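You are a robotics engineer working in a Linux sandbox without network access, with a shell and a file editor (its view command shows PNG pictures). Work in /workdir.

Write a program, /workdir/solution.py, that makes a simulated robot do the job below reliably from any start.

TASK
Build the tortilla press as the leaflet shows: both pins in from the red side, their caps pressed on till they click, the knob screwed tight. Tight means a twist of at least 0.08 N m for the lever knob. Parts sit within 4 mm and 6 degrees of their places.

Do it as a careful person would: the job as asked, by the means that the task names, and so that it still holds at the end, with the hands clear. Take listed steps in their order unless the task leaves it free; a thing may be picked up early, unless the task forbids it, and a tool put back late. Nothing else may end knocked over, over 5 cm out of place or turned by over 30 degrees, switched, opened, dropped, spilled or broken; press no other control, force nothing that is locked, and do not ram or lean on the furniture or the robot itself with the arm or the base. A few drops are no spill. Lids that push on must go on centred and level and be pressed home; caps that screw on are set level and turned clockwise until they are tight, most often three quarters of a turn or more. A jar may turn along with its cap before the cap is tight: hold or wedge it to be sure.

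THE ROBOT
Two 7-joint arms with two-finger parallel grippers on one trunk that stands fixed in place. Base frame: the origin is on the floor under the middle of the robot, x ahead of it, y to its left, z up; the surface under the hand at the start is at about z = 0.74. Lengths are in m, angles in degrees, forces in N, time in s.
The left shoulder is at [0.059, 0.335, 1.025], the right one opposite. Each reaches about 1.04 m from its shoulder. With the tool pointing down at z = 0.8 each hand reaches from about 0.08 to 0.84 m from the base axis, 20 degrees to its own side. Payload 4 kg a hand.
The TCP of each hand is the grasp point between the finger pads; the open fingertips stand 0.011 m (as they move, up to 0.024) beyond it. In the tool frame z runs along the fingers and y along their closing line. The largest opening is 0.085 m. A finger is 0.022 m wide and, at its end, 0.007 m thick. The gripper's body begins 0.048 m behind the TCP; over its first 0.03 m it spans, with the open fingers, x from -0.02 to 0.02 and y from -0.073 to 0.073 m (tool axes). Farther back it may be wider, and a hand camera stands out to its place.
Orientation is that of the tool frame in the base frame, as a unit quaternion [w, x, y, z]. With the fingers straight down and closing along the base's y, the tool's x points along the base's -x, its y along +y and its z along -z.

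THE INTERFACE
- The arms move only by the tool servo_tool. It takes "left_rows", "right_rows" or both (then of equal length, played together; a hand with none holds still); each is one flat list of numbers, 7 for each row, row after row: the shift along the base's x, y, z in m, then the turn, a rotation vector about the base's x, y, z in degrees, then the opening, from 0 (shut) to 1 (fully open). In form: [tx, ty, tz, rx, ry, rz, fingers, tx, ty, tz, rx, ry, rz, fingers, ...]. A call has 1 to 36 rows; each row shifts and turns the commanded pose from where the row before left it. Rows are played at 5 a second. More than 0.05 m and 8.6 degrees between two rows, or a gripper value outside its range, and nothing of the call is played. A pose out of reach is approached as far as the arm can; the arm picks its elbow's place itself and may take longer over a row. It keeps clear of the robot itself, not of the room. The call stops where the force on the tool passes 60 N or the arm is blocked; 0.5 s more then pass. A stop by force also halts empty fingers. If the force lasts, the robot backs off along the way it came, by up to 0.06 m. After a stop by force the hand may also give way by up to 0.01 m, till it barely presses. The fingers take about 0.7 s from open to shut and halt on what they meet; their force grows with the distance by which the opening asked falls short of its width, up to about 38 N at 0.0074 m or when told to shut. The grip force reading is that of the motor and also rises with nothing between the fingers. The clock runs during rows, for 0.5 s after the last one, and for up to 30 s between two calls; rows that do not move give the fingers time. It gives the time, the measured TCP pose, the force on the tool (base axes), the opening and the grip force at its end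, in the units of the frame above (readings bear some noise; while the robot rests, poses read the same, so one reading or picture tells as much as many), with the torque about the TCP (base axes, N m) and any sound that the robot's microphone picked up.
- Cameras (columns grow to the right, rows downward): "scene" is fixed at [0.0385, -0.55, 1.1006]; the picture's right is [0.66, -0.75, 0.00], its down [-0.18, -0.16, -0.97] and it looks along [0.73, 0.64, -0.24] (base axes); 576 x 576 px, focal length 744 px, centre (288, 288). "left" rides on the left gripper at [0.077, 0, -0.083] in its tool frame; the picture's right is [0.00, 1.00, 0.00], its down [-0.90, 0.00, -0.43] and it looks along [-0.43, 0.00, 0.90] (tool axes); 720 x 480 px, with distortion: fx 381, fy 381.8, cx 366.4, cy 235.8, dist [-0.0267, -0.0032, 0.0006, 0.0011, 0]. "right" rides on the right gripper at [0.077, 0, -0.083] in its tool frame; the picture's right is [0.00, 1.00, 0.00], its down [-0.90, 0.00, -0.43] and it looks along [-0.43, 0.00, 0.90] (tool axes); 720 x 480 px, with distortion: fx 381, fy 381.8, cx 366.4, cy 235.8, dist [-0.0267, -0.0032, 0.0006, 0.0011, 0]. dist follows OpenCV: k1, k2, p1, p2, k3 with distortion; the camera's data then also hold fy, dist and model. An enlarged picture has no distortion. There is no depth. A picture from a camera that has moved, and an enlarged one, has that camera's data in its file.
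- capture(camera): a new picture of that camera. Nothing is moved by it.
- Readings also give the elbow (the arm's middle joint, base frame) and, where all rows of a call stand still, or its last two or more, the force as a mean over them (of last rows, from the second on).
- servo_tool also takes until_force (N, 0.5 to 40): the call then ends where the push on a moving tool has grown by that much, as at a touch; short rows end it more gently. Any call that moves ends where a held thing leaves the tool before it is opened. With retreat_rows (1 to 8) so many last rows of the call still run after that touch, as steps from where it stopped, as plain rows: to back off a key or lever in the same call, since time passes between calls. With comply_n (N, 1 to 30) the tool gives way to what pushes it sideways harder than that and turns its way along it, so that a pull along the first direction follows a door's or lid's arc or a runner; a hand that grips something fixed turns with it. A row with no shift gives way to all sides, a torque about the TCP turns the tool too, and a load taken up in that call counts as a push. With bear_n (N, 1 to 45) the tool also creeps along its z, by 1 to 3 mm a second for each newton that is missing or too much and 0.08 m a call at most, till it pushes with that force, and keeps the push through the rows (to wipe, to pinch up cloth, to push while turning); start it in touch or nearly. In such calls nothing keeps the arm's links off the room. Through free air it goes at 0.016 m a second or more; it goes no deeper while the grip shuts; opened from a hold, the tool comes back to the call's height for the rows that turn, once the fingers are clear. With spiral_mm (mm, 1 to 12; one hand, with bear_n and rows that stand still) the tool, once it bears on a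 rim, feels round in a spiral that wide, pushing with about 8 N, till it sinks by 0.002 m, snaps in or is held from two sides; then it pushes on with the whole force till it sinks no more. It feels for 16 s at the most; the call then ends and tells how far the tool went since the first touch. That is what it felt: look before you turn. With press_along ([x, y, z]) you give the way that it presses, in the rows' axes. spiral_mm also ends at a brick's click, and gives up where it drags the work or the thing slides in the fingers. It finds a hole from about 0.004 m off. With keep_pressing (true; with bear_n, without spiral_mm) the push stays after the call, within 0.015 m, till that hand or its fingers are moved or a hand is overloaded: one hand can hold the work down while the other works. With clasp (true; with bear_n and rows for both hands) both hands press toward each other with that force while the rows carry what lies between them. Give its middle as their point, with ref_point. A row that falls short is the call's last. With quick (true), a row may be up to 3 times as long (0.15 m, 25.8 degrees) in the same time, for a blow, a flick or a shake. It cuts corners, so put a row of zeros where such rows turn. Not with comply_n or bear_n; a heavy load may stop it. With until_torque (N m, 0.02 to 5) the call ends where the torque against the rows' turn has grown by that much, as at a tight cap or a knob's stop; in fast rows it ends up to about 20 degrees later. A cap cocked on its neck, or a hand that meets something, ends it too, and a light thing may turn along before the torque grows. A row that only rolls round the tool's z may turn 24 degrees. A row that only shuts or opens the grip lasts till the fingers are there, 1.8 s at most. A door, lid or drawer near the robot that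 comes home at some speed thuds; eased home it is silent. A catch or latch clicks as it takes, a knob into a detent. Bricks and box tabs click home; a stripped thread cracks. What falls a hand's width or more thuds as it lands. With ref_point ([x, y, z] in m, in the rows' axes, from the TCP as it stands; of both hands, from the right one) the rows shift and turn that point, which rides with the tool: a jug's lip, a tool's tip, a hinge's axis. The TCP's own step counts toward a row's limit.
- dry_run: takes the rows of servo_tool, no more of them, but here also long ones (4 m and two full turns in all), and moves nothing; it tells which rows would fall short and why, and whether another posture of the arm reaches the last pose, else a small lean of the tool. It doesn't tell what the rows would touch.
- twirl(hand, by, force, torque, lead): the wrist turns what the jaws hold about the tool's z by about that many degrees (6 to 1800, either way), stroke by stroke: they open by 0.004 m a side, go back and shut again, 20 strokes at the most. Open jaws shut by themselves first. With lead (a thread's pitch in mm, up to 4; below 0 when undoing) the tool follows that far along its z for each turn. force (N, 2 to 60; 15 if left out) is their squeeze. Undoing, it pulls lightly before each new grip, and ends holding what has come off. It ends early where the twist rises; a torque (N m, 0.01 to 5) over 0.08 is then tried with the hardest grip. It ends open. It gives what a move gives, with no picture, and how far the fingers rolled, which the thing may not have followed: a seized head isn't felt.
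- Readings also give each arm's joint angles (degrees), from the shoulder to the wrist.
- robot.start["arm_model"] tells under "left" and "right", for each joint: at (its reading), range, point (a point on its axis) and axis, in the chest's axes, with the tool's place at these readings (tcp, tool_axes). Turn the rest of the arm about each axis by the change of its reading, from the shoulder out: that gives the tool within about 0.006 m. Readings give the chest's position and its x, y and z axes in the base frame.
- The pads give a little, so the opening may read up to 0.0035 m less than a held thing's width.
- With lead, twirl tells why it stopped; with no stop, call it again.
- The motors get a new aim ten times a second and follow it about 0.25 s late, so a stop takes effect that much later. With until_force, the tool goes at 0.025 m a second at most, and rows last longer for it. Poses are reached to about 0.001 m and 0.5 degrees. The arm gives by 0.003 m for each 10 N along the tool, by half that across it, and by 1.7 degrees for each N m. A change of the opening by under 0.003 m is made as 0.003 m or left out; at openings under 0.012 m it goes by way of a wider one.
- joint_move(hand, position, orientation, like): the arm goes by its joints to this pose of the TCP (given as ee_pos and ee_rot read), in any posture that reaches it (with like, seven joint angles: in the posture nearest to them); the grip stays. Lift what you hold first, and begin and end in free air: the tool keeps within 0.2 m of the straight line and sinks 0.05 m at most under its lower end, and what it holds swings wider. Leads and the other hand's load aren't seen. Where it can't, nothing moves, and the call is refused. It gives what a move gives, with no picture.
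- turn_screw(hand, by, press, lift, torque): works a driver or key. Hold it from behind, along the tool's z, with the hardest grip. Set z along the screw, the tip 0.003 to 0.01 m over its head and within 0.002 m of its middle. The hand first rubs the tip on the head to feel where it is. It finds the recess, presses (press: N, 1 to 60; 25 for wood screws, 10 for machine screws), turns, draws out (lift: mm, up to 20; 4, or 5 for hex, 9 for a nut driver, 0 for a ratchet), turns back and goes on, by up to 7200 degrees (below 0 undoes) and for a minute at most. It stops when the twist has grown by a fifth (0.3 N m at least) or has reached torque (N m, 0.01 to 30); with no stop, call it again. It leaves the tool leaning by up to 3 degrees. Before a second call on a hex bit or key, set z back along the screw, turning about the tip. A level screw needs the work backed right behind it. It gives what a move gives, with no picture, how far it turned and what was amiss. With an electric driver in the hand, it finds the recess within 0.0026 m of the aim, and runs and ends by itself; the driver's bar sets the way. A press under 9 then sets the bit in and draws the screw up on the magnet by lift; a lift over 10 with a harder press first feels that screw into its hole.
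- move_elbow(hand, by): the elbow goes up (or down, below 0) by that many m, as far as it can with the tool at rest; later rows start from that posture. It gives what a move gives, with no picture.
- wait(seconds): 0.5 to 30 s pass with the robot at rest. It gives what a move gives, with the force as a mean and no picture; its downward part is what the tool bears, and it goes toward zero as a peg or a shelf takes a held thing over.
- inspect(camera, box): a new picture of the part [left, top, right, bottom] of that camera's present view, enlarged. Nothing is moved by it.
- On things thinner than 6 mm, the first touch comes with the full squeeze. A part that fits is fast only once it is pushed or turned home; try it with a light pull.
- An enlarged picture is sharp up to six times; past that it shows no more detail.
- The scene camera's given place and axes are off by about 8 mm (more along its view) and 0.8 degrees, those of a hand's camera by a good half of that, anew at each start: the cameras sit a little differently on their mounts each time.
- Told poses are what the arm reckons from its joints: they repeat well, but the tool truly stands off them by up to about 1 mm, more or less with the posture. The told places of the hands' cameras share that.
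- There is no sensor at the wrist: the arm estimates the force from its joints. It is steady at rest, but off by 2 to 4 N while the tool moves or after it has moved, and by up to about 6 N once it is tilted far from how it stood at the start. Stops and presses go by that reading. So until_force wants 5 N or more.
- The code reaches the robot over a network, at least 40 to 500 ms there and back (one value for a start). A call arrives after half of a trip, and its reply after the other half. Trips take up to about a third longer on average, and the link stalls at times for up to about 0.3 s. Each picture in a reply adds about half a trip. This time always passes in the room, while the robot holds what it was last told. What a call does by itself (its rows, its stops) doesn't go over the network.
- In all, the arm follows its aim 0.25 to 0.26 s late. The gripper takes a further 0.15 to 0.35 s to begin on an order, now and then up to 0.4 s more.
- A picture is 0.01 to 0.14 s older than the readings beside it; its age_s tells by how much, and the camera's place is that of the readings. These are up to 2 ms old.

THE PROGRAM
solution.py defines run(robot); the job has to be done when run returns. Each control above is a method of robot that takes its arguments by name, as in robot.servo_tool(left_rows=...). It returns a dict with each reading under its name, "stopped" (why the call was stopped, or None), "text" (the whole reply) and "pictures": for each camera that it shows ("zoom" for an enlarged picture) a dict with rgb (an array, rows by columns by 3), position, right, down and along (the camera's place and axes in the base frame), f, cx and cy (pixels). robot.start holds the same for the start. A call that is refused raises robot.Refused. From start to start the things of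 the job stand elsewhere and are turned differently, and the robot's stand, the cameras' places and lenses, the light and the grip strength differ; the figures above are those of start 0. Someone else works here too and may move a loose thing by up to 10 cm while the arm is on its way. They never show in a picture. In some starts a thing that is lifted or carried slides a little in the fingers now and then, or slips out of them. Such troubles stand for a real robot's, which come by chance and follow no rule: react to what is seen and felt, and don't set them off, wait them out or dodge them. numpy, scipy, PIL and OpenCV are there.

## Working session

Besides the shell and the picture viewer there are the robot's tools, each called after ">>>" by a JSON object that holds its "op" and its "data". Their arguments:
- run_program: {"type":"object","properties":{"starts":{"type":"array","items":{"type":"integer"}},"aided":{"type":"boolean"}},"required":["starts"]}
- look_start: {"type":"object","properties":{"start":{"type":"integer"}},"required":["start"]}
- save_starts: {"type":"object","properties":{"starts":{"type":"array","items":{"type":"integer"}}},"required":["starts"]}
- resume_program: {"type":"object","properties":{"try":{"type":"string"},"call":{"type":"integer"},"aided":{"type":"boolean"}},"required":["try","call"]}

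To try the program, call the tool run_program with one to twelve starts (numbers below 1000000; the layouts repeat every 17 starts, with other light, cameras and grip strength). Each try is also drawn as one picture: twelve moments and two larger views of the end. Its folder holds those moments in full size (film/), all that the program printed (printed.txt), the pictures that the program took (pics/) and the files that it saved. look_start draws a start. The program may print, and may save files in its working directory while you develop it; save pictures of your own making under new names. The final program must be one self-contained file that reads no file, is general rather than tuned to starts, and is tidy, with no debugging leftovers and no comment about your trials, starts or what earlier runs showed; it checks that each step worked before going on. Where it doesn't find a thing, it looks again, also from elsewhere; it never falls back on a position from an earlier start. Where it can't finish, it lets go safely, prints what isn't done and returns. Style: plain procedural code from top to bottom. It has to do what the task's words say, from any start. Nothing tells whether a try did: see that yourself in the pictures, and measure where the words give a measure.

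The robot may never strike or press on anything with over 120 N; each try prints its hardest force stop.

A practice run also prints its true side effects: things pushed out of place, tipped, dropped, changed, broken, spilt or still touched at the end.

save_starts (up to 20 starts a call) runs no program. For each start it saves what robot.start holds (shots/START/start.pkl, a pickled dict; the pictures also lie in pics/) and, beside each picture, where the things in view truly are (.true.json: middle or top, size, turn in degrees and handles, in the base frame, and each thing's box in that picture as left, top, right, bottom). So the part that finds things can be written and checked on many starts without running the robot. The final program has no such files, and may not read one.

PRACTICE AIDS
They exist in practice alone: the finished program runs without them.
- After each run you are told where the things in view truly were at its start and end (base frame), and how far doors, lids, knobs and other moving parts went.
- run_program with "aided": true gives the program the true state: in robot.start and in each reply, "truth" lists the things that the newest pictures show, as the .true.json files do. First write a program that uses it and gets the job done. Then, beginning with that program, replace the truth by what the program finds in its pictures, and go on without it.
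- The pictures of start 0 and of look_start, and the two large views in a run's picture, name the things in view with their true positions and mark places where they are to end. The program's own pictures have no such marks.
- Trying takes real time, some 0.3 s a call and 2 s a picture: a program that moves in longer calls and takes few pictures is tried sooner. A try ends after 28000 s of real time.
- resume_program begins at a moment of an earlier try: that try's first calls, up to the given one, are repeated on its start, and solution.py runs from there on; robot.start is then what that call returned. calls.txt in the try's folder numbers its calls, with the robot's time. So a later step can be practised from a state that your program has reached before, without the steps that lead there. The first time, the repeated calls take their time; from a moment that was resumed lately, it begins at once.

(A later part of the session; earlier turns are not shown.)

```bash
cd /workdir && cat src/4_finding.py
```

```text
# ---------------------------------------------------------------- finding and measuring

SURE = 0.62                             # the agreement from which a part counts as seen
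FLAT = [5, 5, 0.4, 0.1, 0.1, 3]         # how far a part that stands on the board may be off
LOOSE = [6, 6, 6, 8, 8, 8]              # and one that has fallen


def leeway(name, normal, off_plane, tilt):
    """How far a part may be off that slides and turns freely only in the plane with this normal."""
    share = (normal @ where(name)[:3, :3]) ** 2
    return np.r_[3 + (off_plane - 3) * share, tilt + (4 - tilt) * share]


def held_leeway(name):
    return leeway(name, tool(parts[name][0])[:3, 1], 0.6, 0.6)


def levelled(name):
    """The pose of the base or the holder, set square on the board."""
    return shift(*where(name)[:2, 3], BOARD + (26 if name == 'base' else 0)) @ turn(z=heading(where(name)))


def turned(pose, angles):
    """A pose turned about the upright through its origin by each of these angles."""
    return [placed(turn(z=angle) @ pose, pose[:3, 3]) for angle in angles]


def wake(robot):
    """Note the arms and the cameras, and turn both hands so that their cameras are on the far side."""
    heed(robot.start)
    for hand in HANDS:
        model = robot.start['arm_model'][hand]
        pivots = (np.array(model['point']) + readings['chest position']) * 1000
        arms[hand] = list(zip(pivots, np.array(model['axis']), model['at']))[:6]
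        openings[hand], zeros[hand] = 85, np.zeros(6)
    for hand in HANDS:
        shot = prepare(robot.start['pictures'][hand], hand)
        cameras[hand] = {key: shot[key] for key in ('hand', 'lens', 'size', 'jitter')}
        cameras[hand]['place'] = inv(tool(hand)) @ shot['place']
    play(robot, {hand: steps_along(hand, [shift(480, 300 * side, 1030) @ aim(0, -80 * side)])
                 for hand, side in SIDES.items()})


def overviews(robot):
    """Pairs of pictures of the whole table top, each pair from another place."""
    for x, y, tilt in ((680, 190, 25), (640, 250, 45), (740, 160, 25)):
        play(robot, {hand: steps_along(hand, [facing(hand, (x, 30 + y * side, BOARD), tilt, 0, 340)])
                     for hand, side in SIDES.items()}, rest=1)
        yield [look(robot, hand) for hand in HANDS]


def calibrate(robot, shots):
    """Measure how the cameras sit and how the joints stand off, from pictures of the base from several sides."""
    base, shots = levelled('base'), list(shots)
    for hand in HANDS:
        park(robot, other_hand(hand))
        for tilt, azimuth in ((70, 0), (74, 70), (45, 90)):
            travel(robot, hand, facing(hand, base[:3, 3], tilt, -SIDES[hand] * azimuth, 300))
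            shots.append(look(robot, hand))
    poses = [shift(z=z) @ pose for pose in turned(base, (-2, -1, 0, 1, 2)) for z in (-9, -4.5, 0, 4.5, 9)]
    spread, good = [6, 6, 6, 0.7, 0.7, 1.5], []
    for shot in shots:
        settle([shot], 'base', search([shot], 'base', poses, 30, 3), spread)
        if settle([shot], 'base', [where('base')], spread) > 0.72:
            shot['jitter'] = inv(camera(shot)) @ base @ inv(where('base')) @ camera(shot)
            good.append(shot)
    put('base', base)
    if any(sum(shot['hand'] == hand for shot in good) < 3 for hand in HANDS):
        raise Trouble('the base is not seen well enough to check the cameras')
    fit(good, {'base': [8, 8, 0.2, 0.05, 0.05, 2]}, calibrate=True)
    if any(norm(shot['jitter'][:3, 3]) > 2.5 for shot in good):
        raise Trouble('the pictures of the base do not agree')


def survey(robot):
    """Find the base, check the cameras on it, and find the rest of the kit round it."""
    parts.clear()
    for hand in HANDS:
        mounts[hand], zeros[hand] = np.eye(4), np.zeros(6)
    put('base', shift(700, 0, BOARD + 26))
    poses = tiled(turned(where('base'), range(-21, 22, 3)), 120, 240)
    for shots in overviews(robot):
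        candidates = search(shots, 'base', poses, 60, 5)
        if any(settle([shot], 'base', candidates, [5, 5, 5, 0.3, 0.3, 3]) > SURE for shot in shots):
            break
    else:
        raise Trouble('the base is not found')
    put('board', levelled('base') @ shift(z=-26))
    calibrate(robot, shots)
    put('board', levelled('base') @ shift(z=-26))
    fresh = overviews(robot)
    for name in ('holder', 'plate', 'lever', 'knob'):
        put(name, where('board'))
        parts.update({seated: ('holder', seat) for seated, seat in SEATS.items() if name == 'holder'})
        poses = tiled(turned(where('board'), (0,) if name == 'knob' else (-6, -3, 0, 3, 6)), 120, 360)
        while settle(shots, name, search(shots, name, poses, 60, 4, keep=8), FLAT) < SURE:
            shots = next(fresh, None)
            if shots is None:
                raise Trouble(f'the {name} is not found')


def root_of(name):
    """The base or the holder, where a part rides on one of them."""
    return next((root for root in ('base', 'holder') if name in family(root)), None)


def track(shots, root, far=False):
    """Measure where the base or the holder stands now, searching far if asked; whether it is seen."""
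    before, last = dict(parts), levelled(root)
    for name in mounted:
        if name not in ('plate', 'lever'):
            put(name, place_of(name), carrier_of(name))
    searches = [(0.88, turned(last, range(-2, 3)), 9, 1.5), (0.75, turned(last, range(-12, 13, 2)), 40, 3)]
    if far:
        searches.append((SURE, tiled(turned(last, range(-30, 31, 3)), 120, 120), 60, 5))
    score = settle(shots, root, [last], FLAT)
    for enough, poses, reach, step in searches:
        if score < enough:
            candidates = [levelled(root)] + search(shots, root, poses, reach, step, keep=4)
            score = settle(shots, root, candidates, FLAT, favour=0)
    if score < SURE:
        parts.update(before)
    return score >= SURE


def still_there(shots, name, place=None):
    """Measure a resting part afresh, near where it was or in the place that it should have; whether it is there."""
    before, root = dict(parts), root_of(name)
    if root and place is None:
        track(shots, root)
    candidates = [raised(where(name), by) for by in (0, -2, 2)]
    candidates += search(shots, name, turned(where(name), (-4, 0, 4)), 10, 1.5, keep=2)
    if place is None:
        score = settle(shots, name, candidates, leeway(name, UP, 0.8, 0.3), favour=0.08)
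    else:
        score = settle(shots, name, [place] + candidates, leeway(name, UP, 1.5, 1.5), favour=0.08)
    if score < SURE:
        parts.update(before)
    return score >= SURE


def look_round(robot, point, box=None):
    """Pictures of a place from above and from two sides, enlarged round the box if one is given."""
    near, far = HANDS if point[1] >= 0 else HANDS[::-1]
    shots = []
    for hand, tilt, azimuth in ((near, 30, 0), (near, 60, 70), (far, 66, 50), (near, 66, 0), (near, 48, 30),
                                (near, 60, -40)):
        pose = facing(hand, point, tilt, -SIDES[hand] * azimuth, 300)
        within = stretch(hand, pose) < 715 and abs(wrist(pose)[1]) < 750
        if len(shots) < 3 and within and gap(hand_bodies(hand, pose, 85), standing()) > 15:
            park(robot, other_hand(hand))
            openings[hand] = 85
            travel(robot, hand, pose)
            shots.append(look(robot, hand, box))
    return shots


def vacant(name, poses, ignoring=()):
    """Those of a part's poses that nothing else takes up."""
    things = standing(but=dict.fromkeys((name, 'leaflet', *ignoring)))
    return [pose for pose in poses if gap(bodies([(pose, SHAPES[kind(name)])]), things) > -6]


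def nests(name):
    """The poses in which a part is held by others: its place, and the free seats of the holder that fit it."""
    seats = [where('holder') @ seat for other, seat in SEATS.items() if kind(other) == kind(name)]
    return [place_of(name)] + vacant(name, seats, ignoring=['holder'])


def hunt(shots, name, point, reach, lean):
    """The likeliest poses within reach of a point for a part that lies, stands or leans by about so much."""
    dice = np.random.default_rng(0)
    step = np.clip(np.degrees(12 / np.ptp(hull_of(name), axis=0).max()), 3, 15)
    poses = [centred(name, turn(*dice.normal(0, lean, 2)) @ turn(z=yaw) @ rest, point)
             for rest in RESTS[kind(name)] for yaw in np.arange(0, 360, step)]
    poses = tiled(poses, reach - 60, reach - 60) if reach > 60 else poses
    candidates = search(shots, name, poses, min(reach, 60), 4 if reach > 20 else 2, keep=10, heights=relief(name))
    for spread in (1.5 * step, 0.7 * step):
        poses = [centred(name, turn(*dice.normal(0, spread, 3)) @ pose, apply(pose, centre_of(name)))
                 for pose in candidates for _ in range(15)]
        candidates = vacant(name, search(shots, name, candidates + poses, 9, 3, axes=np.eye(3), keep=8))
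    return candidates


def righted(name):
    """The pose of a part, turned by as little as it takes into one of its ways of resting."""
    pose, point = where(name), apply(where(name), centre_of(name))
    ups = [(pose @ spin @ inv(rest))[:3, 2] for rest in RESTS[kind(name)] for spin in spins(name)]
    up = max(ups, key=lambda up: up[2])
    return centred(name, turn(*np.degrees(np.cross(up, UP))) @ pose, point)


def lookalikes(name):
    """A part's pose, then those in which it fills much the same room: end for end, and the lever on each side."""
    pivot = shift(z=12) if name == 'lever' else shift(*centre_of(name))
    rolls = range(0, 360, 90) if name == 'lever' else (0,)
    poses = [where(name) @ pivot @ turn(x=flip) @ turn(y=roll) @ inv(pivot) for flip in (0, 180) for roll in rolls]
    return poses[:1] + vacant(name, poses[1:])


def confirm(robot, name):
    """Look closely from three sides at a part that is roughly found, and settle how it lies; whether it is there."""
    point = apply(where(name), centre_of(name))
    shots = look_round(robot, point, corners_of(name, margin=25))
    score = settle(shots, name, lookalikes(name), LOOSE, favour=0)
    for lean, enough in ((0, 0.9), (20, 0.75)):
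        if score < enough:
            settle(shots, name, [where(name)] + hunt(shots, name, point, 18, lean), LOOSE, favour=0)
            score = settle(shots, name, lookalikes(name), LOOSE, favour=0)
    leaning = where(name)
    move_to(name, righted(name))
    if settle(shots, name, [where(name)], leeway(name, UP, 2, 0.3)) < score - 0.04:
        move_to(name, leaning)
    twins = [other for other in parts if other != name and kind(other) == kind(name)]
    return score > 0.68 and all(norm(middle_of(name) - middle_of(twin)) > 6 for twin in twins)


def guesses(shots, name, point):
    """Sets of poses for a lost part: as it was or in a nest, slid aside, any way round a point, or rolled far off."""
    yield [where(name)] + nests(name)
    poses = tiled(turned(where(name), range(-12, 13, 3)), 120, 120)
    yield vacant(name, search(shots, name, poses, 60, 4, heights=relief(name)))
    for reach, lean in product((60, 180), (0, 12, 25)):
        yield hunt(shots, name, point, reach, lean)
    if SHAPES[kind(name)]['profiles']:
        poses = [centred(name, turn(z=yaw) @ rest, apply(where('board'), (40, 0, 20)))
                 for rest in RESTS[kind(name)] for yaw in range(0, 360, 45)]
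        for pose in search(shots, name, tiled(poses, 240, 600), 60, 5, keep=3, heights=relief(name)):
            yield hunt(shots, name, apply(pose, centre_of(name)), 40, 0)


def find_again(robot, name):
    """Look for a part that has fallen or been moved: where it was, round about, and all over the table."""
    root, ruled_out = root_of(name), []
    likely = 0.5 if SHAPES[kind(name)]['profiles'] else SURE
    spots = [(-30, 0, 0), (-30, -260, 0), (-30, 260, 0), (110, -130, 0), (110, 130, 0)]
    lost_at = middle_of(name)
    for point in [lost_at] + sorted(apply(where('board'), spots), key=lambda spot: norm(spot - lost_at)):
        point = np.r_[point[:2], BOARD + 20]
        shots = look_round(robot, point)
        for carrier in ('base', 'holder'):
            track(shots, carrier, far=carrier == root)
        put(name, where(name))
        last = where(name)
        for poses in guesses(shots, name, point):
            poses = [pose for pose in poses if all(apart(name, pose, other) > 25 for other in ruled_out)]
            if poses and settle(shots, name, poses, LOOSE) > likely:
                ruled_out.append(where(name))
                if confirm(robot, name):
                    return
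            put(name, last)
    raise Trouble(f'the {name} is not found again')


def measure_held(shots, name):
    """Measure how a part sits in the fingers, where it can only slide and turn between the pads."""
    hand, seat = parts[name]
    pose = tool(hand)
    pads = pose @ shift(z=12)
    poses = [pads @ turn(y=angle) @ inv(pads) @ where(name) for angle in range(-24, 25, 4)]
    candidates = [where(name)] + search(shots, name, poses, 18, 1.5, axes=pose[:3, [0, 2]].T, keep=3)
    if settle(shots, name, candidates, held_leeway(name), favour=0.08) > SURE:
        return True
    parts[name] = (hand, seat)
    return False
```

```bash
cd /workdir && cat src/6_steps.py
```

```text
# ---------------------------------------------------------------- taking and putting down

def feel(robot, hand, goal, limit=7):
    """Go gently to a pose until something is in the way; how far it still is."""
    left = norm(difference(tool(hand), goal)[:3])
    for _ in range(4):
        before, stopped = left, go(robot, hand, goal, stride=5, until_force=limit)['stopped']
        left = norm(difference(tool(hand), goal)[:3])
        if not stopped or before - left < 1.5:
            break
    return left


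def take(robot, name, move):
    """Grip a part, looking at it on the way down and again before the fingers close."""
    hand, size = move['hand'], move['size']
    widest = size + (0.35 if kind(name) == 'cap' else 1.4)    # a cap's cradle is hardly wider than the cap
    for shy in (0, 1.5):
        grip = move['start'] @ shift(z=-shy)
        openings[hand] = size + move['slack']
        arrive(robot, hand, drawn_back(where(name) @ grip, corners_of(name), 50), unwind=not shy)
        if not still_there([look(robot, hand, corners_of(name, margin=25))], name):
            raise Moved(f'the {name} is not where it was')
        go(robot, hand, drawn_back(where(name) @ grip, corners_of(name), 38))
        blocked = feel(robot, hand, where(name) @ grip) > 3
        if not still_there([look(robot, hand)], name) or blocked or miss(hand, where(name) @ grip) > 5:
            continue
        if miss(hand, where(name) @ grip) > 1:
            go(robot, hand, where(name) @ grip)
        open_to(robot, hand, 0)
        if size - 2.5 < width(hand) < widest:
            put(name, tool(hand) @ shift(z=shy) @ inv(move['end']), hand)
            return
        open_to(robot, hand, size + move['slack'])
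    barred.append((hand, where(name) @ grip))
    raise Trouble(f'the {name} cannot be gripped that way')


def let_go(robot, name, parent):
    hand = parts[name][0]
    put(name, where(name), parent)
    roomy = gap(hand_bodies(hand, tool(hand), width(hand) + SLACK), standing(but={name: None})) > 0
    open_to(robot, hand, width(hand) + (SLACK if roomy else TIGHT + 1))
    go(robot, hand, drawn_back(tool(hand), corners_of(name), 45), stride=15)


def set_aside(robot, name, pose):
    """Set a held part down on a flat top, in this pose."""
    hand = parts[name][0]
    arrive(robot, hand, raised(pose @ inv(parts[name][1]), 30))
    measure_held([look(robot, hand)], name)
    go(robot, hand, raised(pose @ inv(parts[name][1]), 16), stride=10)
    feel(robot, hand, raised(pose @ inv(parts[name][1]), -1), limit=6)
    let_go(robot, name, None)


def free_hands(robot):
    """Put down what is held, in the press or on a flat top, and lift both hands clear."""
    for hand in HANDS:
        name = load(hand)
        if not name:
            go(robot, hand, raised(tool(hand), 30), stride=15)
        elif engaged(name):
            let_go(robot, name, carrier_of(name))
        else:
            grip = [{'hand': hand, 'size': round(width(hand)), 'pose': inv(parts[name][1])}]
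            options = [(cost + hold[0] + angle_between(hold[2], tool(hand)) / 30, hold[2] @ parts[name][1])
                       for cost, pose in stopovers(name) for hold in holds(name, pose, grip).values()]
            if options:
                set_aside(robot, name, min(options, key=lambda option: option[0])[1])
            else:
                feel(robot, hand, raised(tool(hand), BOARD - 8 - corners_of(name)[:, 2].min()), limit=6)
                let_go(robot, name, None)


# ---------------------------------------------------------------- lining a part up with the press

# From which sides the other hand watches, the best first.
WATCH = {'short post': (60, 40, 80), 'tall post': (60, 40, 80), 'plate': (55, 35, 75), 'lever': (45, 25, 65),
         'pin': (60, 75, 45), 'cap': (80, 70, 90), 'knob': (50, 30, 70)}


def goal_for(name, out=0.0):
    """The tool pose that has a held part this far out of its place; the plate keeps off the short posts."""
    aside = shift(*where('base')[:3, 1] * (-5 if name == 'plate' and out > 5 else 0))
    return aside @ way_out(name, out) @ place_of(name) @ inv(parts[name][1])


def how_far_out(name):
    return where('base')[:3, :3] @ WAYS[kind(name)][0] @ (where(name) - place_of(name))[:3, 3]


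def engaged(name):
    """Whether a part is already in the press, in line with its place."""
    out, place = how_far_out(name), place_of(name)
    aside = norm((way_out(name, -out) @ where(name) - place)[:3, 3])
    if name in ('plate', 'lever'):
        return -3 < out < WAYS[name][1] - 4 and aside < 15 and angle_between(where(name), place) < 5
    return -4 < out < WAYS[kind(name)][1] - 3 and aside < 5 and where(name)[:3, 2] @ place[:3, 2] > 0.98


def region(name):
    """The stretch of the press where a part goes in."""
    return np.vstack([corners_of(name, place_of(name), 22), corners_of(name, margin=8)])


def watch(robot, name, observer, skip=0):
    """Send the free hand to where it sees a part go in."""
    keep_clear = [goal_for(name, out) for out in (WAYS[kind(name)][2], 0)] if parts[name][0] in HANDS else []
    poses = list(viewpoints(observer, region(name).mean(axis=0), WATCH[kind(name)], keep_clear))
    if not poses:
        raise Trouble(f'there is no place from which to watch the {name}')
    openings[observer] = 85
    if miss(observer, poses[skip % len(poses)]) > 12:
        travel(robot, observer, poses[skip % len(poses)])


def measure(robot, name, whole=False):
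    """Measure a held part against the press, with both cameras and from another side if need be."""
    hand = parts[name][0]
    observer = other_hand(hand)
    for attempt in range(4):
        if attempt:
            watch(robot, name, observer, attempt)
        if (whole or attempt) and not track([look(robot, observer)], 'base', far=attempt > 0):
            continue
        shots = [look(robot, eye, region(name)) for eye in (hand, observer)]
        if track(shots[1:], 'base') and measure_held(shots, name):
            fit(shots, {**with_riders('base', [3, 3, 1.2, 0.15, 0.15, 1]), name: held_leeway(name)})
            return
    raise Trouble(f'the {name} is not seen against the press')


def carry_inwards(robot, hand):
    """Take a cap from the holder's rim low over its flat stand first, away from the table's edges."""
    over = placed(tool(hand), apply(where('holder'), (100, 10, tool(hand)[2, 3] - BOARD)))
    if miss(hand, over) < 230 and stretch(hand, over) < 715 and gap(hand_bodies(hand, over), standing()) > 10:
        travel(robot, hand, over)


def line_up(robot, name, attempt):
    """Bring a held part just before its place, measuring it at two halts on the way."""
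    hand, (_, mouth, halt) = parts[name][0], WAYS[kind(name)]
    if miss(hand, goal_for(name, halt)) > 4:
        arrive(robot, hand, goal_for(name, halt))
    watch(robot, name, other_hand(hand), attempt // 2)
    measure(robot, name, whole=True)
    for _ in range(3):
        if gap(bodies([(goal_for(name), hand_shape(round(width(hand))))]), standing(but=as_drawn())) < -4:
            raise Trouble(f'the {name} has slid too far in the fingers')
        route = [goal_for(name, out) for out in (halt - 4, mouth + 10)]
        check(play(robot, {hand: steps_along(hand, route, stride=10)}, rest=1))
        measure(robot, name)
        if miss(hand, goal_for(name, mouth + 10)) < 3:
            break
    # After a miss the aim is shifted a little, to one side and then to the other.
    aside = where('base')[:3, :3] @ np.cross(WAYS[kind(name)][0], (0, 1, 0)) * (0, 0, 0.8, -0.8, 1.5, -1.5)[attempt]
    put(name, shift(*aside) @ where(name), hand)
    go(robot, hand, goal_for(name, mouth + 3.5))


# ---------------------------------------------------------------- putting a part in

def set_down(robot, name):
    """Lower a post, the plate or the lever into its place; whether it went in."""
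    hand = parts[name][0]
    stages = {'plate': (8, 4, 1, -1), 'lever': (1, -1)}.get(name, (-1,))
    if all(feel(robot, hand, goal_for(name, out)) < 3 for out in stages if out < how_far_out(name) + 2):
        return True
    measure(robot, name)
    return engaged(name)


def push_pin(robot, name):
    """Push a pin through in stages, watching that it gains on the press; whether it got there."""
    hand = parts[name][0]
    for out in (62, 47, 23, 1):
        for _ in range(2):
            if how_far_out(name) > out + 2.5:
                feel(robot, hand, goal_for(name, out), limit=9)
                track([look(robot, other_hand(hand), region(name))], 'base')
        if how_far_out(name) > out + 2.5:
            return False
    return True


def snapped(reply):
    return 'snap' in reply['text'] or 'click' in reply['text']


def press_cap(robot, name):
    """Back the pin's head with the other hand's fingertips and press the cap on; whether it clicked."""
    hand = parts[name][0]
    backer, axis = other_hand(hand), where('base')[:3, 0]
    backing = place_of(name.replace('cap', 'pin')) @ inv(ALONG_X) @ shift(-14) @ aim(68) @ shift(-9, 0, -24)
    openings[backer] = 0
    arrive(robot, backer, shift(*-14 * axis) @ backing)
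    feel(robot, backer, shift(*-axis) @ backing)
    lines, unloaded = {side: tool(side) for side in HANDS}, force(hand)
    ordered, most = {side: np.zeros(6) for side in HANDS}, 0.9 * readings[hand + '_grip_force']
    for _ in range(45):
        # The arms give under the load, so each step also leads both hands back to their lines.
        steps = {side: difference(tool(side), lines[side]) for side in HANDS}
        steps[hand][:3] -= axis * (axis @ steps[hand][:3] + 2)
        reply = play(robot, {side: [steps[side]] for side in HANDS})
        ordered = {side: ordered[side] + steps[side] for side in HANDS}
        clicked = snapped(reply)
        if clicked or reply['stopped'] or axis @ (force(hand) - unloaded) > most or how_far_out(name) < -8:
            break
    if not reply['stopped']:
        strain = {side: ordered[side] - difference(lines[side], tool(side)) for side in HANDS}
        clicked |= snapped(play(robot, {side: [-strain[side] / 6] * 6 for side in HANDS}))
    go(robot, backer, shift(*-25 * axis) @ tool(backer))
    return clicked


def screw_knob(robot, name):
    """Set the knob on the stud and turn it until the twist rises twice running; whether it stands on the stud."""
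    hand = parts[name][0]
    if feel(robot, hand, goal_for(name), limit=6) > 9.5:
        return False
    over = raised(place_of(name), 3) @ grips(name)[0]['pose']
    over = turned(over, [heading(tool(hand)) - heading(over)])[0]
    opening, rises = width(hand) + SLACK, 0
    put(name, where(name), 'lever')
    open_to(robot, hand, opening)
    go(robot, hand, over)
    for _ in range(12):
        reply = heed(robot.twirl(hand=hand, by=360, force=20, torque=0.15, lead=1))
        rises = rises + 1 if 'twist' in (reply['stopped'] or '') else 0
        openings[hand] = opening
        go(robot, hand, over)
        if rises > 1 and reply['fingers rolled'] < 60:
            move_to(name, place_of(name))
            return True
        if reply['stopped'] and not rises:
            break
    raise Trouble('the knob does not get tight')


def put_in(robot, name):
    """Put a held part into its place, let it go and measure how it sits."""
    hand = parts[name][0]
    insert = {'pin': push_pin, 'cap': press_cap, 'knob': screw_knob}.get(kind(name), set_down)
    for attempt in range(6):
        if attempt or not engaged(name):
            line_up(robot, name, attempt)
        else:
            watch(robot, name, other_hand(hand))
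        if insert(robot, name):
            break
        check(go(robot, hand, goal_for(name, WAYS[kind(name)][2]), stride=8))
    else:
        raise Trouble(f'the {name} does not go in')
    fastened.append(name)
    if load(hand):
        let_go(robot, name, carrier_of(name))
    else:
        go(robot, hand, raised(tool(hand), 45), stride=15)
    for attempt in range(3):
        if attempt or kind(name) == 'cap':
            watch(robot, name, other_hand(hand), attempt)
        shots = [look(robot, eye, region(name)) for eye in (hand, other_hand(hand))]
        if track(shots, 'base') and still_there(shots, name, place_of(name)):
            return
    raise Moved(f'the {name} is not seen on the press')


def is_done(name, tolerance):
    """Whether a part is in its place: a cap or the knob made fast, a hole in line with those of the posts."""
    distance = apart(name, where(name), place_of(name))
    if kind(name) in ('cap', 'knob'):
        return name in fastened and distance < 9
    if name in ('plate', 'lever'):
        hole = apply(inv(PLACES[name]) @ PLACES['pin 1' if name == 'plate' else 'pin 2'], (0, 0, 30))
        if abs(where('base')[:3, 1] @ (apply(where(name), hole) - apply(place_of(name), hole))) > tolerance:
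            return False
    return distance < 2.5 + tolerance


# ---------------------------------------------------------------- the job

ORDER = ('short post 1', 'short post 2', 'tall post 1', 'tall post 2', 'plate', 'pin 1', 'cap 1',
         'lever', 'pin 2', 'cap 2', 'knob')
HINGED = {'cap 1': 'plate', 'knob': 'lever'}    # after which step a hinged part is straightened


def persist(step, *arguments, times=2):
    """Take a step, and take it afresh after trouble."""
    for _ in range(times - 1):
        try:
            return step(*arguments)
        except Trouble as trouble:
            print(f'Trying again, as {trouble}.')
    return step(*arguments)


def advance(robot, name, move):
    """Take a part and put it into its place, or down where it can be taken in a better way."""
    take(robot, name, move)
    if move['stopover'] is not None or not engaged(name):
        check(go(robot, move['hand'], raised(tool(move['hand']), 24), stride=8))
    if move['stopover'] is None:
        if kind(name) == 'cap' and not engaged(name):
            carry_inwards(robot, move['hand'])
        put_in(robot, name)
    else:
        set_aside(robot, name, move['stopover'])
        if not still_there([look(robot, move['hand'])], name):
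            raise Moved(f'the {name} does not rest as it was put down')
        park(robot, move['hand'])


def recover(robot, name):
    persist(free_hands, robot, times=3)
    find_again(robot, name)


def mount(robot, name):
    """Bring a part into its place and see that it sits there, starting afresh after any trouble."""
    barred.clear()
    for attempt in range(10):
        move_to(name, squared(name, where(name)))
        move = plan(name)
        try:
            advance(robot, name, move)
        except Trouble as trouble:
            print(f'Starting afresh, as {trouble}.')
            persist(recover, robot, name)
        if is_done(name, 1 + 0.1 * attempt):
            put(name, where(name), carrier_of(name))
            mounted.append(name)
            return
    raise Trouble(f'the {name} could not be mounted')


def askew(robot, name):
    """Look at the whole press; the level move that would bring a part to its place, and how far its ends would go."""
    shots = look_round(robot, apply(where('base'), (0, 0, 30)), corners_of('base', margin=30))
    if not (track(shots, 'base', far=True) and still_there(shots, name, place_of(name))):
        raise Trouble(f'the {name} is not seen on the press')
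    level = shift(*where(name)[:2, 3], place_of(name)[2, 3]) @ turn(z=heading(where(name)))
    return place_of(name) @ inv(level), apart(name, level, place_of(name))


def straighten(robot, name):
    """A hinged part has play on its pin: while it lies askew, take hold of it and lead it to its place."""
    if any(load(hand) for hand in HANDS):
        free_hands(robot)
    for allowed in (2, 2.3, 2.6, 3):
        correction, distance = askew(robot, name)
        if distance < allowed:
            return
        move = plan(name)
        if move['stopover'] is not None:
            break
        take(robot, name, move)
        feel(robot, move['hand'], correction @ tool(move['hand']))
        let_go(robot, name, 'base')
    if askew(robot, name)[1] > 4:
        print(f'The {name} stays askew.')


def withdraw(robot):
    free_hands(robot)
    for hand in HANDS:
        park(robot, hand)


def run(robot):
    try:
        wake(robot)
        persist(survey, robot, times=3)
        for name in ORDER:
            mount(robot, name)
            if name in HINGED:
                persist(straighten, robot, HINGED[name], times=3)
    except (Trouble, robot.Refused) as trouble:
        undone = ', '.join(ORDER[len(mounted):]) or 'setting the lever straight'
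        print(f'Giving up, as {trouble}. Not done: {undone}.')
    try:
        persist(withdraw, robot, times=3)
    except (Trouble, robot.Refused) as trouble:
        print(f'The hands are not clear, as {trouble}.')
```

```bash
cd /workdir && cat src/1_model.py
```

```text
"""Build the tortilla press as its leaflet shows.

Lengths are in mm and angles in degrees; a pose is a 4 x 4 matrix.  The hand cameras find every
part by matching its edges and paint.  While one hand sets a part the other watches, so that the
part's seat in the fingers is measured against the press before it goes in.
"""
from contextlib import suppress
from functools import lru_cache, reduce
from itertools import product

import cv2
import numpy as np
from scipy.spatial import ConvexHull
from scipy.spatial.transform import Rotation


class Trouble(Exception):
    """A step did not go as planned."""


class Moved(Trouble):
    """A part is no longer where it was."""


# ---------------------------------------------------------------- poses

def shift(x=0.0, y=0.0, z=0.0):
    pose = np.eye(4)
    pose[:3, 3] = x, y, z
    return pose


def turn(x=0.0, y=0.0, z=0.0):
    pose = np.eye(4)
    pose[:3, :3] = Rotation.from_rotvec([x, y, z], degrees=True).as_matrix()
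    return pose


def turn_of(pose):
    return Rotation.from_matrix(pose[:3, :3]).as_rotvec(degrees=True)


def placed(pose, position):
    pose = pose.copy()
    pose[:3, 3] = position
    return pose


def apply(pose, points):
    return np.asarray(points, float) @ pose[:3, :3].T + pose[:3, 3]


def difference(start, goal):
    return np.r_[goal[:3, 3] - start[:3, 3], turn_of(goal @ inv(start))]


def stepped(pose, step):
    return placed(turn(*step[3:]) @ pose, pose[:3, 3] + step[:3])


def heading(pose):
    return np.degrees(np.arctan2(pose[1, 0], pose[0, 0]))


AHEAD, UP = np.array([1.0, 0.0, 0.0]), np.array([0.0, 0.0, 1.0])
inv = np.linalg.inv
norm = np.linalg.norm


# ---------------------------------------------------------------- shapes of the kit and the hand

def line(a, b):
    """Samples along an edge: rows of point and direction."""
    a, b = np.array(a, float), np.array(b, float)
    count = int(np.clip(norm(b - a) / 3, 4, 24))
    along = (np.arange(count)[:, None] + 0.7) / (count + 0.4)
    return np.c_[a + along * (b - a), np.tile((b - a) / norm(b - a), (count, 1))]


def oblong(x, y, z, half_x, half_y):
    corners = [(x + i * half_x, y + j * half_y, z) for i, j in ((-1, -1), (1, -1), (1, 1), (-1, 1))]
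    return np.vstack([line(corners[i - 1], corners[i]) for i in range(4)])


def ring(centre, radius, axis=2, count=20):
    angle = np.linspace(0, 2 * np.pi, count, endpoint=False)[:, None]
    u, v = np.eye(3)[(axis + 1) % 3], np.eye(3)[(axis + 2) % 3]
    return np.c_[centre + radius * (np.cos(angle) * u + np.sin(angle) * v), np.cos(angle) * v - np.sin(angle) * u]


def block(xs, ys, zs):
    """The corners of a box."""
    return np.array([(x, y, z) for x in xs for y in ys for z in zs], float)


def block_edges(corners):
    """The edges of a box, drawn in a little for their rounding."""
    corners = corners - 0.15 * np.sign(corners - corners.mean(0))
    return np.vstack([line(corners[i], corners[i | bit]) for i in range(8) for bit in (1, 2, 4) if not i & bit])


def lathe(profile):
    """The corners of a convex turned piece; the profile lists heights with their radii."""
    return np.vstack([ring((0, 0, z), radius, count=16)[:, :3] for z, radius in profile])


def shape(solids, edges, paint=(), profiles=()):
    """Convex solids for hiding and touching, edges and turned outlines for matching, spots of paint."""
    solids = list(solids) + [lathe(profile) for profile in profiles]
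    return {
        'corners': solids,
        'planes': [np.unique(ConvexHull(corners).equations.round(5), axis=0) for corners in solids],
        'edges': np.vstack(edges) if edges else np.zeros((0, 6)),
        'profiles': profiles,
        'spots': np.vstack([points[:, :3] for _, points in paint]) if paint else np.zeros((0, 3)),
        'colours': np.array([colour for colour, points in paint for _ in points], int),
    }


RED, TEAL, YELLOW, DARK = range(4)
BORE = 4.45


def bore(x, y, z):
    """The two mouths of a hole that runs along x through a part 2 x thick: edges and dark spots."""
    return ([ring((side, y, z), BORE, 0) for side in (-x, x)],
            [(DARK, ring((side, y, z), 1.5, 0, 4)) for side in (-x, x)])


def base_shape():
    """The origin is the middle of the top face; the red side faces -x."""
    body = block((-80, 80), (-125, 125), (-26, 0))
    mortises = [(x, y, half) for x in (-21, 21) for y, half in ((98, 9.25), (-98, 12.25))]
    edges = [line((x, -123, 0), (x, 123, 0)) for x in (-79, -71, 79.85)]
    edges += [line((-70, y, 0), (80, y, 0)) for y in (-124.85, 124.85)]
    edges += [oblong(x, y, 0, 6.15, half) for x, y, half in mortises]
    paint = [(RED, line((-75, -120, 0), (-75, 120, 0)))]
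    paint += [(DARK, ring((x, y, 0), 3, count=4)) for x, y, _ in mortises]
    return shape([body], edges, paint)


def post_shape(height, hole, tenon):
    """The origin is the middle of the shoulder, with the tenon below it."""
    body = block((-9, 9), (-16, 16), (0, height))
    peg = np.vstack([block((-6, 6), (-tenon, tenon), (-13.7, 0)),
                     block((-4.5, 4.5), (1.5 - tenon, tenon - 1.5), (-16,))])
    rims, spots = bore(9, 0, hole)
    flanks = [line((x, y, -13.7), (x, y, 0)) for x in (-5.9, 5.9) for y in (0.1 - tenon, tenon - 0.1)]
    tip = [oblong(0, 0, -13.7, 5.9, tenon - 0.1), oblong(0, 0, -15.9, 4.5, tenon - 1.5)]
    return shape([body, peg], [block_edges(body)] + flanks + tip + rims, spots)


def plate_shape():
    """The origin is the middle of the slab's underside; the rib's hole is towards +y."""
    slab = block((-70, 70), (-75, 75), (0, 20))
    rib = block((-11, 11), (-65.5, 107.7), (20, 48))
    rims, spots = bore(11, 92.8, 34)
    flowers = [(RED if y == 0 else TEAL, ring((x, y, 20), 12 if y == 0 else 8, count=8))
               for x in (-41.3, 41.3) for y in (-41.7, 0, 41.7)]
    return shape([slab, rib], [block_edges(slab), block_edges(rib)] + rims, spots + flowers)


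def lever_shape():
    """The origin is the middle of the underside; the hole is towards -y and the stud towards +y."""
    bar = block((-11, 11), (-130.4, 130.4), (0, 24))
    rims, spots = bore(11, -114.8, 12)
    stud = lathe([(24, 3), (36, 3)]) + (0, STUD, 0)
    return shape([bar, stud], [block_edges(bar), ring((0, STUD, 35.3), 2.7, count=10)] + rims, spots)


def pin_shape():
    """The origin is under the head; z runs to the tip."""
    paint = [(RED, ring((0, 0, z), 10, count=12)) for z in (-10, -4)] + [(RED, ring((0, 0, -14), 5, count=6))]
    edges = [ring((0, 0, -13.6), 9.5), ring((0, 0, -0.3), 9.7), ring((0, 0, 75), 1.7, count=8)]
    return shape([], edges, paint, [[(-14, 8.6), (-12.6, 10), (-1, 10), (0, 9)], [(0, 3.7), (70, 3.7), (75, 1.8)]])


def cap_shape():
    """The origin is the middle of the mouth; z runs to the closed end."""
    paint = [(TEAL, ring((0, 0, z), radius, count=10)) for z, radius in ((0, 7.5), (4, 10), (13, 10), (18, 4))]
    edges = [ring((0, 0, 0), 9.3), ring((0, 0, 0), 4.6, count=12), ring((0, 0, 16), 9.95), ring((0, 0, 18), 8)]
    return shape([], edges, paint, [[(0, 9.3), (0.8, 10), (16, 10), (18, 8)]])


def knob_shape():
    """The origin is the middle of the foot."""
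    head = [(10, 8.9), (15.6, 14.2), (20.7, 15.8), (27.7, 15.8), (33, 12.2), (35.8, 5.3), (36, 0.5)]
    paint = [(YELLOW, ring((0, 0, z), radius, count=10)) for z, radius in ((4, 10.2), (24, 15.8), (31, 13.6), (35, 7))]
    return shape([], [ring((0, 0, 0), 10.2)], paint, [[(0, 10.2), (5.8, 10.2), (10, 8.9)], head])


def holder_shape():
    """The origin is the middle of the underside."""
    tray = block((-122, 122), (-80, 80), (0, 4))
    stand = block((27.5, 117.5), (-55, 75), (4, 18))
    cradles = [block((x, x + 5), (y - 8, y + 8), (4, 23)) for x in (-97, -49) for y in (59, 4)]
    cradles += [block((x - 2, x + 20), (-72, -50), (4, 13)) for x in (-104.8, -39.5)]
    return shape([tray, stand] + cradles, [oblong(0, 0, 4, 122, 80), block_edges(stand)])


def board_shape():
    """The board under the kit, on its table; the origin lies under the base's middle."""
    return shape([block((-162, 100), (-360, 360), (-40, 0)), block((-400, 400), (-700, 700), (-60, -8))], [])


def leaflet_shape():
    """The room in which the leaflet leans back from its foot."""
    return shape([np.vstack([block((0, 135), (-400, 400), (-8,)), block((125, 135), (-400, 400), (260,))])], [])


def fingertip(width):
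    """How far the fingertips stand beyond the TCP at this opening."""
    return min(24.0, np.sqrt(57.15 ** 2 - (width / 2 - 5.1) ** 2) - 32)


@lru_cache(maxsize=None)
def hand_shape(width):
    """The hand in its tool frame; the camera is the last solid."""
    tip, inner = fingertip(width), width / 2
    solids = []
    for side in (-1, 1):
        mirror = np.array([1, side, 1])
        solids.append(block((-11, 11), (inner, inner + 7.5), (tip - 38, tip)) * mirror)
        solids.append(np.vstack([block((-11, 11), (inner + 5, inner + 12), (tip - 18,)),
                                 block((-14, 14), (inner + 3, inner + 21), (tip - 40,)),
                                 block((-14, 14), (inner + 4, inner + 32), (tip - 62,))]) * mirror)
        solids.append(np.vstack([block((-19, 19), (inner + 2, inner + 30), (tip - 50,)),
                                 block((-19, 19), (5, max(66, inner + 31)), (-88,))]) * mirror)
    solids.append(np.vstack([block((-22, 22), (-30, 30), (-55,)), lathe([(-85, 42), (-140, 44)])]))
    solids.append(lathe([(-140, 48), (-330, 48)]))
    solids.append(block((-72, -30), (-18, 18), (-130, -80)))
    solids.append(block((40, 100), (-20, 20), (-125, -76)))
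    return shape(solids, [])


BOARD = 748     # the height of the board's top
STUD = 114.5    # from the lever's middle to its stud
SHAPES = {
    'board': board_shape(), 'leaflet': leaflet_shape(), 'base': base_shape(), 'holder': holder_shape(),
    'short post': post_shape(47, 34, 9), 'tall post': post_shape(76, 60, 12),
    'plate': plate_shape(), 'lever': lever_shape(), 'pin': pin_shape(), 'cap': cap_shape(), 'knob': knob_shape(),
}
ALONG_X = turn(y=90)

# The seats of the holder, and the places of the parts on the base (the knob's is on the lever).
SEATS = {
    'short post 1': shift(100, 50, 22), 'short post 2': shift(45, 50, 22),
    'tall post 1': shift(100, -30, 22), 'tall post 2': shift(45, -30, 22),
    'pin 1': shift(-100, 59, 22) @ ALONG_X, 'pin 2': shift(-100, 4, 22) @ ALONG_X,
    'cap 1': shift(-104.8, -61, 20) @ ALONG_X, 'cap 2': shift(-39.5, -61, 20) @ ALONG_X,
}
PLACES = {
    'short post 1': shift(21, 98, 0), 'short post 2': shift(-21, 98, 0),
    'tall post 1': shift(21, -98, 0), 'tall post 2': shift(-21, -98, 0),
    'plate': shift(0, 5.2, 0), 'lever': shift(0, 16.8, 48), 'knob': shift(0, STUD, 24),
    'pin 1': shift(-30, 98, 34) @ ALONG_X, 'pin 2': shift(-30, -98, 60) @ ALONG_X,
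    'cap 1': shift(31, 98, 34) @ ALONG_X, 'cap 2': shift(31, -98, 60) @ ALONG_X,
}

# How much a part may shift and turn in its seat or place, in its own axes.
PLAY = {
    'short post': [0.25, 0.25, 0.15, 0.6, 0.6, 0.8], 'tall post': [0.25, 0.25, 0.15, 0.6, 0.6, 0.8],
    'plate': [1, 1.5, 0.15, 0.1, 0.1, 1], 'lever': [1, 1.5, 0.3, 0.2, 0.3, 1], 'knob': [0.3, 0.3, 1, 0.5, 0.5, 1],
    'pin': [0.5, 0.5, 1.5, 0.5, 0.5, 1], 'cap': [0.5, 0.5, 1.5, 0.5, 0.5, 1],
}

# The ways in which a part comes to rest on a flat top.
POST_RESTS = [turn(y=90), turn(x=90), turn()]
RESTS = {
    'short post': POST_RESTS, 'tall post': POST_RESTS, 'plate': [turn()],
    'lever': [turn(), turn(y=90), turn(y=-90), turn(x=90)],
    'pin': [turn(y=95)], 'cap': [turn(y=90), turn(), turn(x=180)], 'knob': [turn(), turn(y=78)],
}


def kind(name):
    return name.rstrip(' 12')


def carrier_of(name):
    return 'lever' if name == 'knob' else 'base'


def hull_of(name):
    return np.vstack(SHAPES[kind(name)]['corners'])


def centre_of(name):
    """The middle of a part, in its own axes."""
    return (hull_of(name).min(axis=0) + hull_of(name).max(axis=0)) / 2


def centred(name, pose, point):
    """A part turned as in this pose, with its middle at a point."""
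    return shift(*point - apply(pose, centre_of(name))) @ pose


def spins(name):
    """The turns about its own z that leave a part looking the same."""
    step = 12 if SHAPES[kind(name)]['profiles'] else 180 if 'post' in name else 360
    return [turn(z=angle) for angle in range(0, 360, step)]


# ---------------------------------------------------------------- what is known of the scene

HANDS = ('left', 'right')
parts = {}       # name -> (what it rides on: None, a hand or another part; its pose on that)
readings = {}    # the robot's newest readings
openings = {}    # hand -> the opening last asked of it
aims = {}        # hand -> the pose last asked of it
cameras = {}     # hand -> its camera's lens and told place on the tool
mounts = {}      # hand -> how its camera truly sits, against that told place
arms = {}        # hand -> the pivot, the axis and the reading of its first six joints at the start
zeros = {}       # hand -> by how much those joints truly stand off their readings
fastened = []    # the parts that have been felt or heard to go home
mounted = []     # and those that have then been seen in their places
barred = []      # hands with tool poses that have not served for the part in question


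def told(hand):
    """The tool's pose as the arm reckons it."""
    w, x, y, z = readings[hand + '_ee_rot']
    pose = shift(*np.array(readings[hand + '_ee_pos']) * 1000)
    pose[:3, :3] = Rotation.from_quat([x, y, z, w]).as_matrix()
    return pose


@lru_cache(maxsize=64)
def joints(hand, angles):
    """The pivots and the axes of an arm's first six joints at these readings."""
    pose, found = np.eye(4), []
    for (pivot, axis, start), angle in zip(arms[hand], angles):
        found.append((apply(pose, pivot), pose[:3, :3] @ axis))
        pose = pose @ shift(*pivot) @ turn(*axis * (angle - start)) @ shift(*-pivot)
    return np.array(found).transpose(1, 0, 2)


def posture(hand):
    return joints(hand, tuple(readings[hand + '_joint angles']))


def bend(posture, angles):
    """How a hand moves when the joints of its arm turn by these small angles."""
    pivots, axes = posture
    return shift(*np.radians(angles) @ np.cross(pivots, axes)) @ turn(*angles @ axes)


def tool(hand):
    return bend(posture(hand), zeros[hand]) @ told(hand)


def width(hand):
    return readings[hand + '_grip_width'] * 1000


def where(name):
    if name is None:
        return np.eye(4)
    if name in HANDS:
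        return tool(name)
    parent, pose = parts[name]
    return where(parent) @ pose


def corners_of(name, pose=None, margin=0):
    """The corners of a box round a part."""
    points = apply(where(name) if pose is None else pose, hull_of(name))
    return block(*zip(points.min(axis=0) - margin, points.max(axis=0) + margin))


def middle_of(name):
    return corners_of(name).mean(axis=0)


def put(name, pose, parent=None):
    parts[name] = (parent, inv(where(parent)) @ pose)


def move_to(name, pose):
    put(name, pose, parts[name][0])


def resting():
    """The parts of the kit that no hand holds."""
    return [name for name in parts if name != 'board' and parts[name][0] not in HANDS]


def place_of(name):
    return where(carrier_of(name)) @ PLACES[name]


def family(name):
    """A part with all that rides on it."""
    return [name] + [member for child in parts if parts[child][0] == name for member in family(child)]
```

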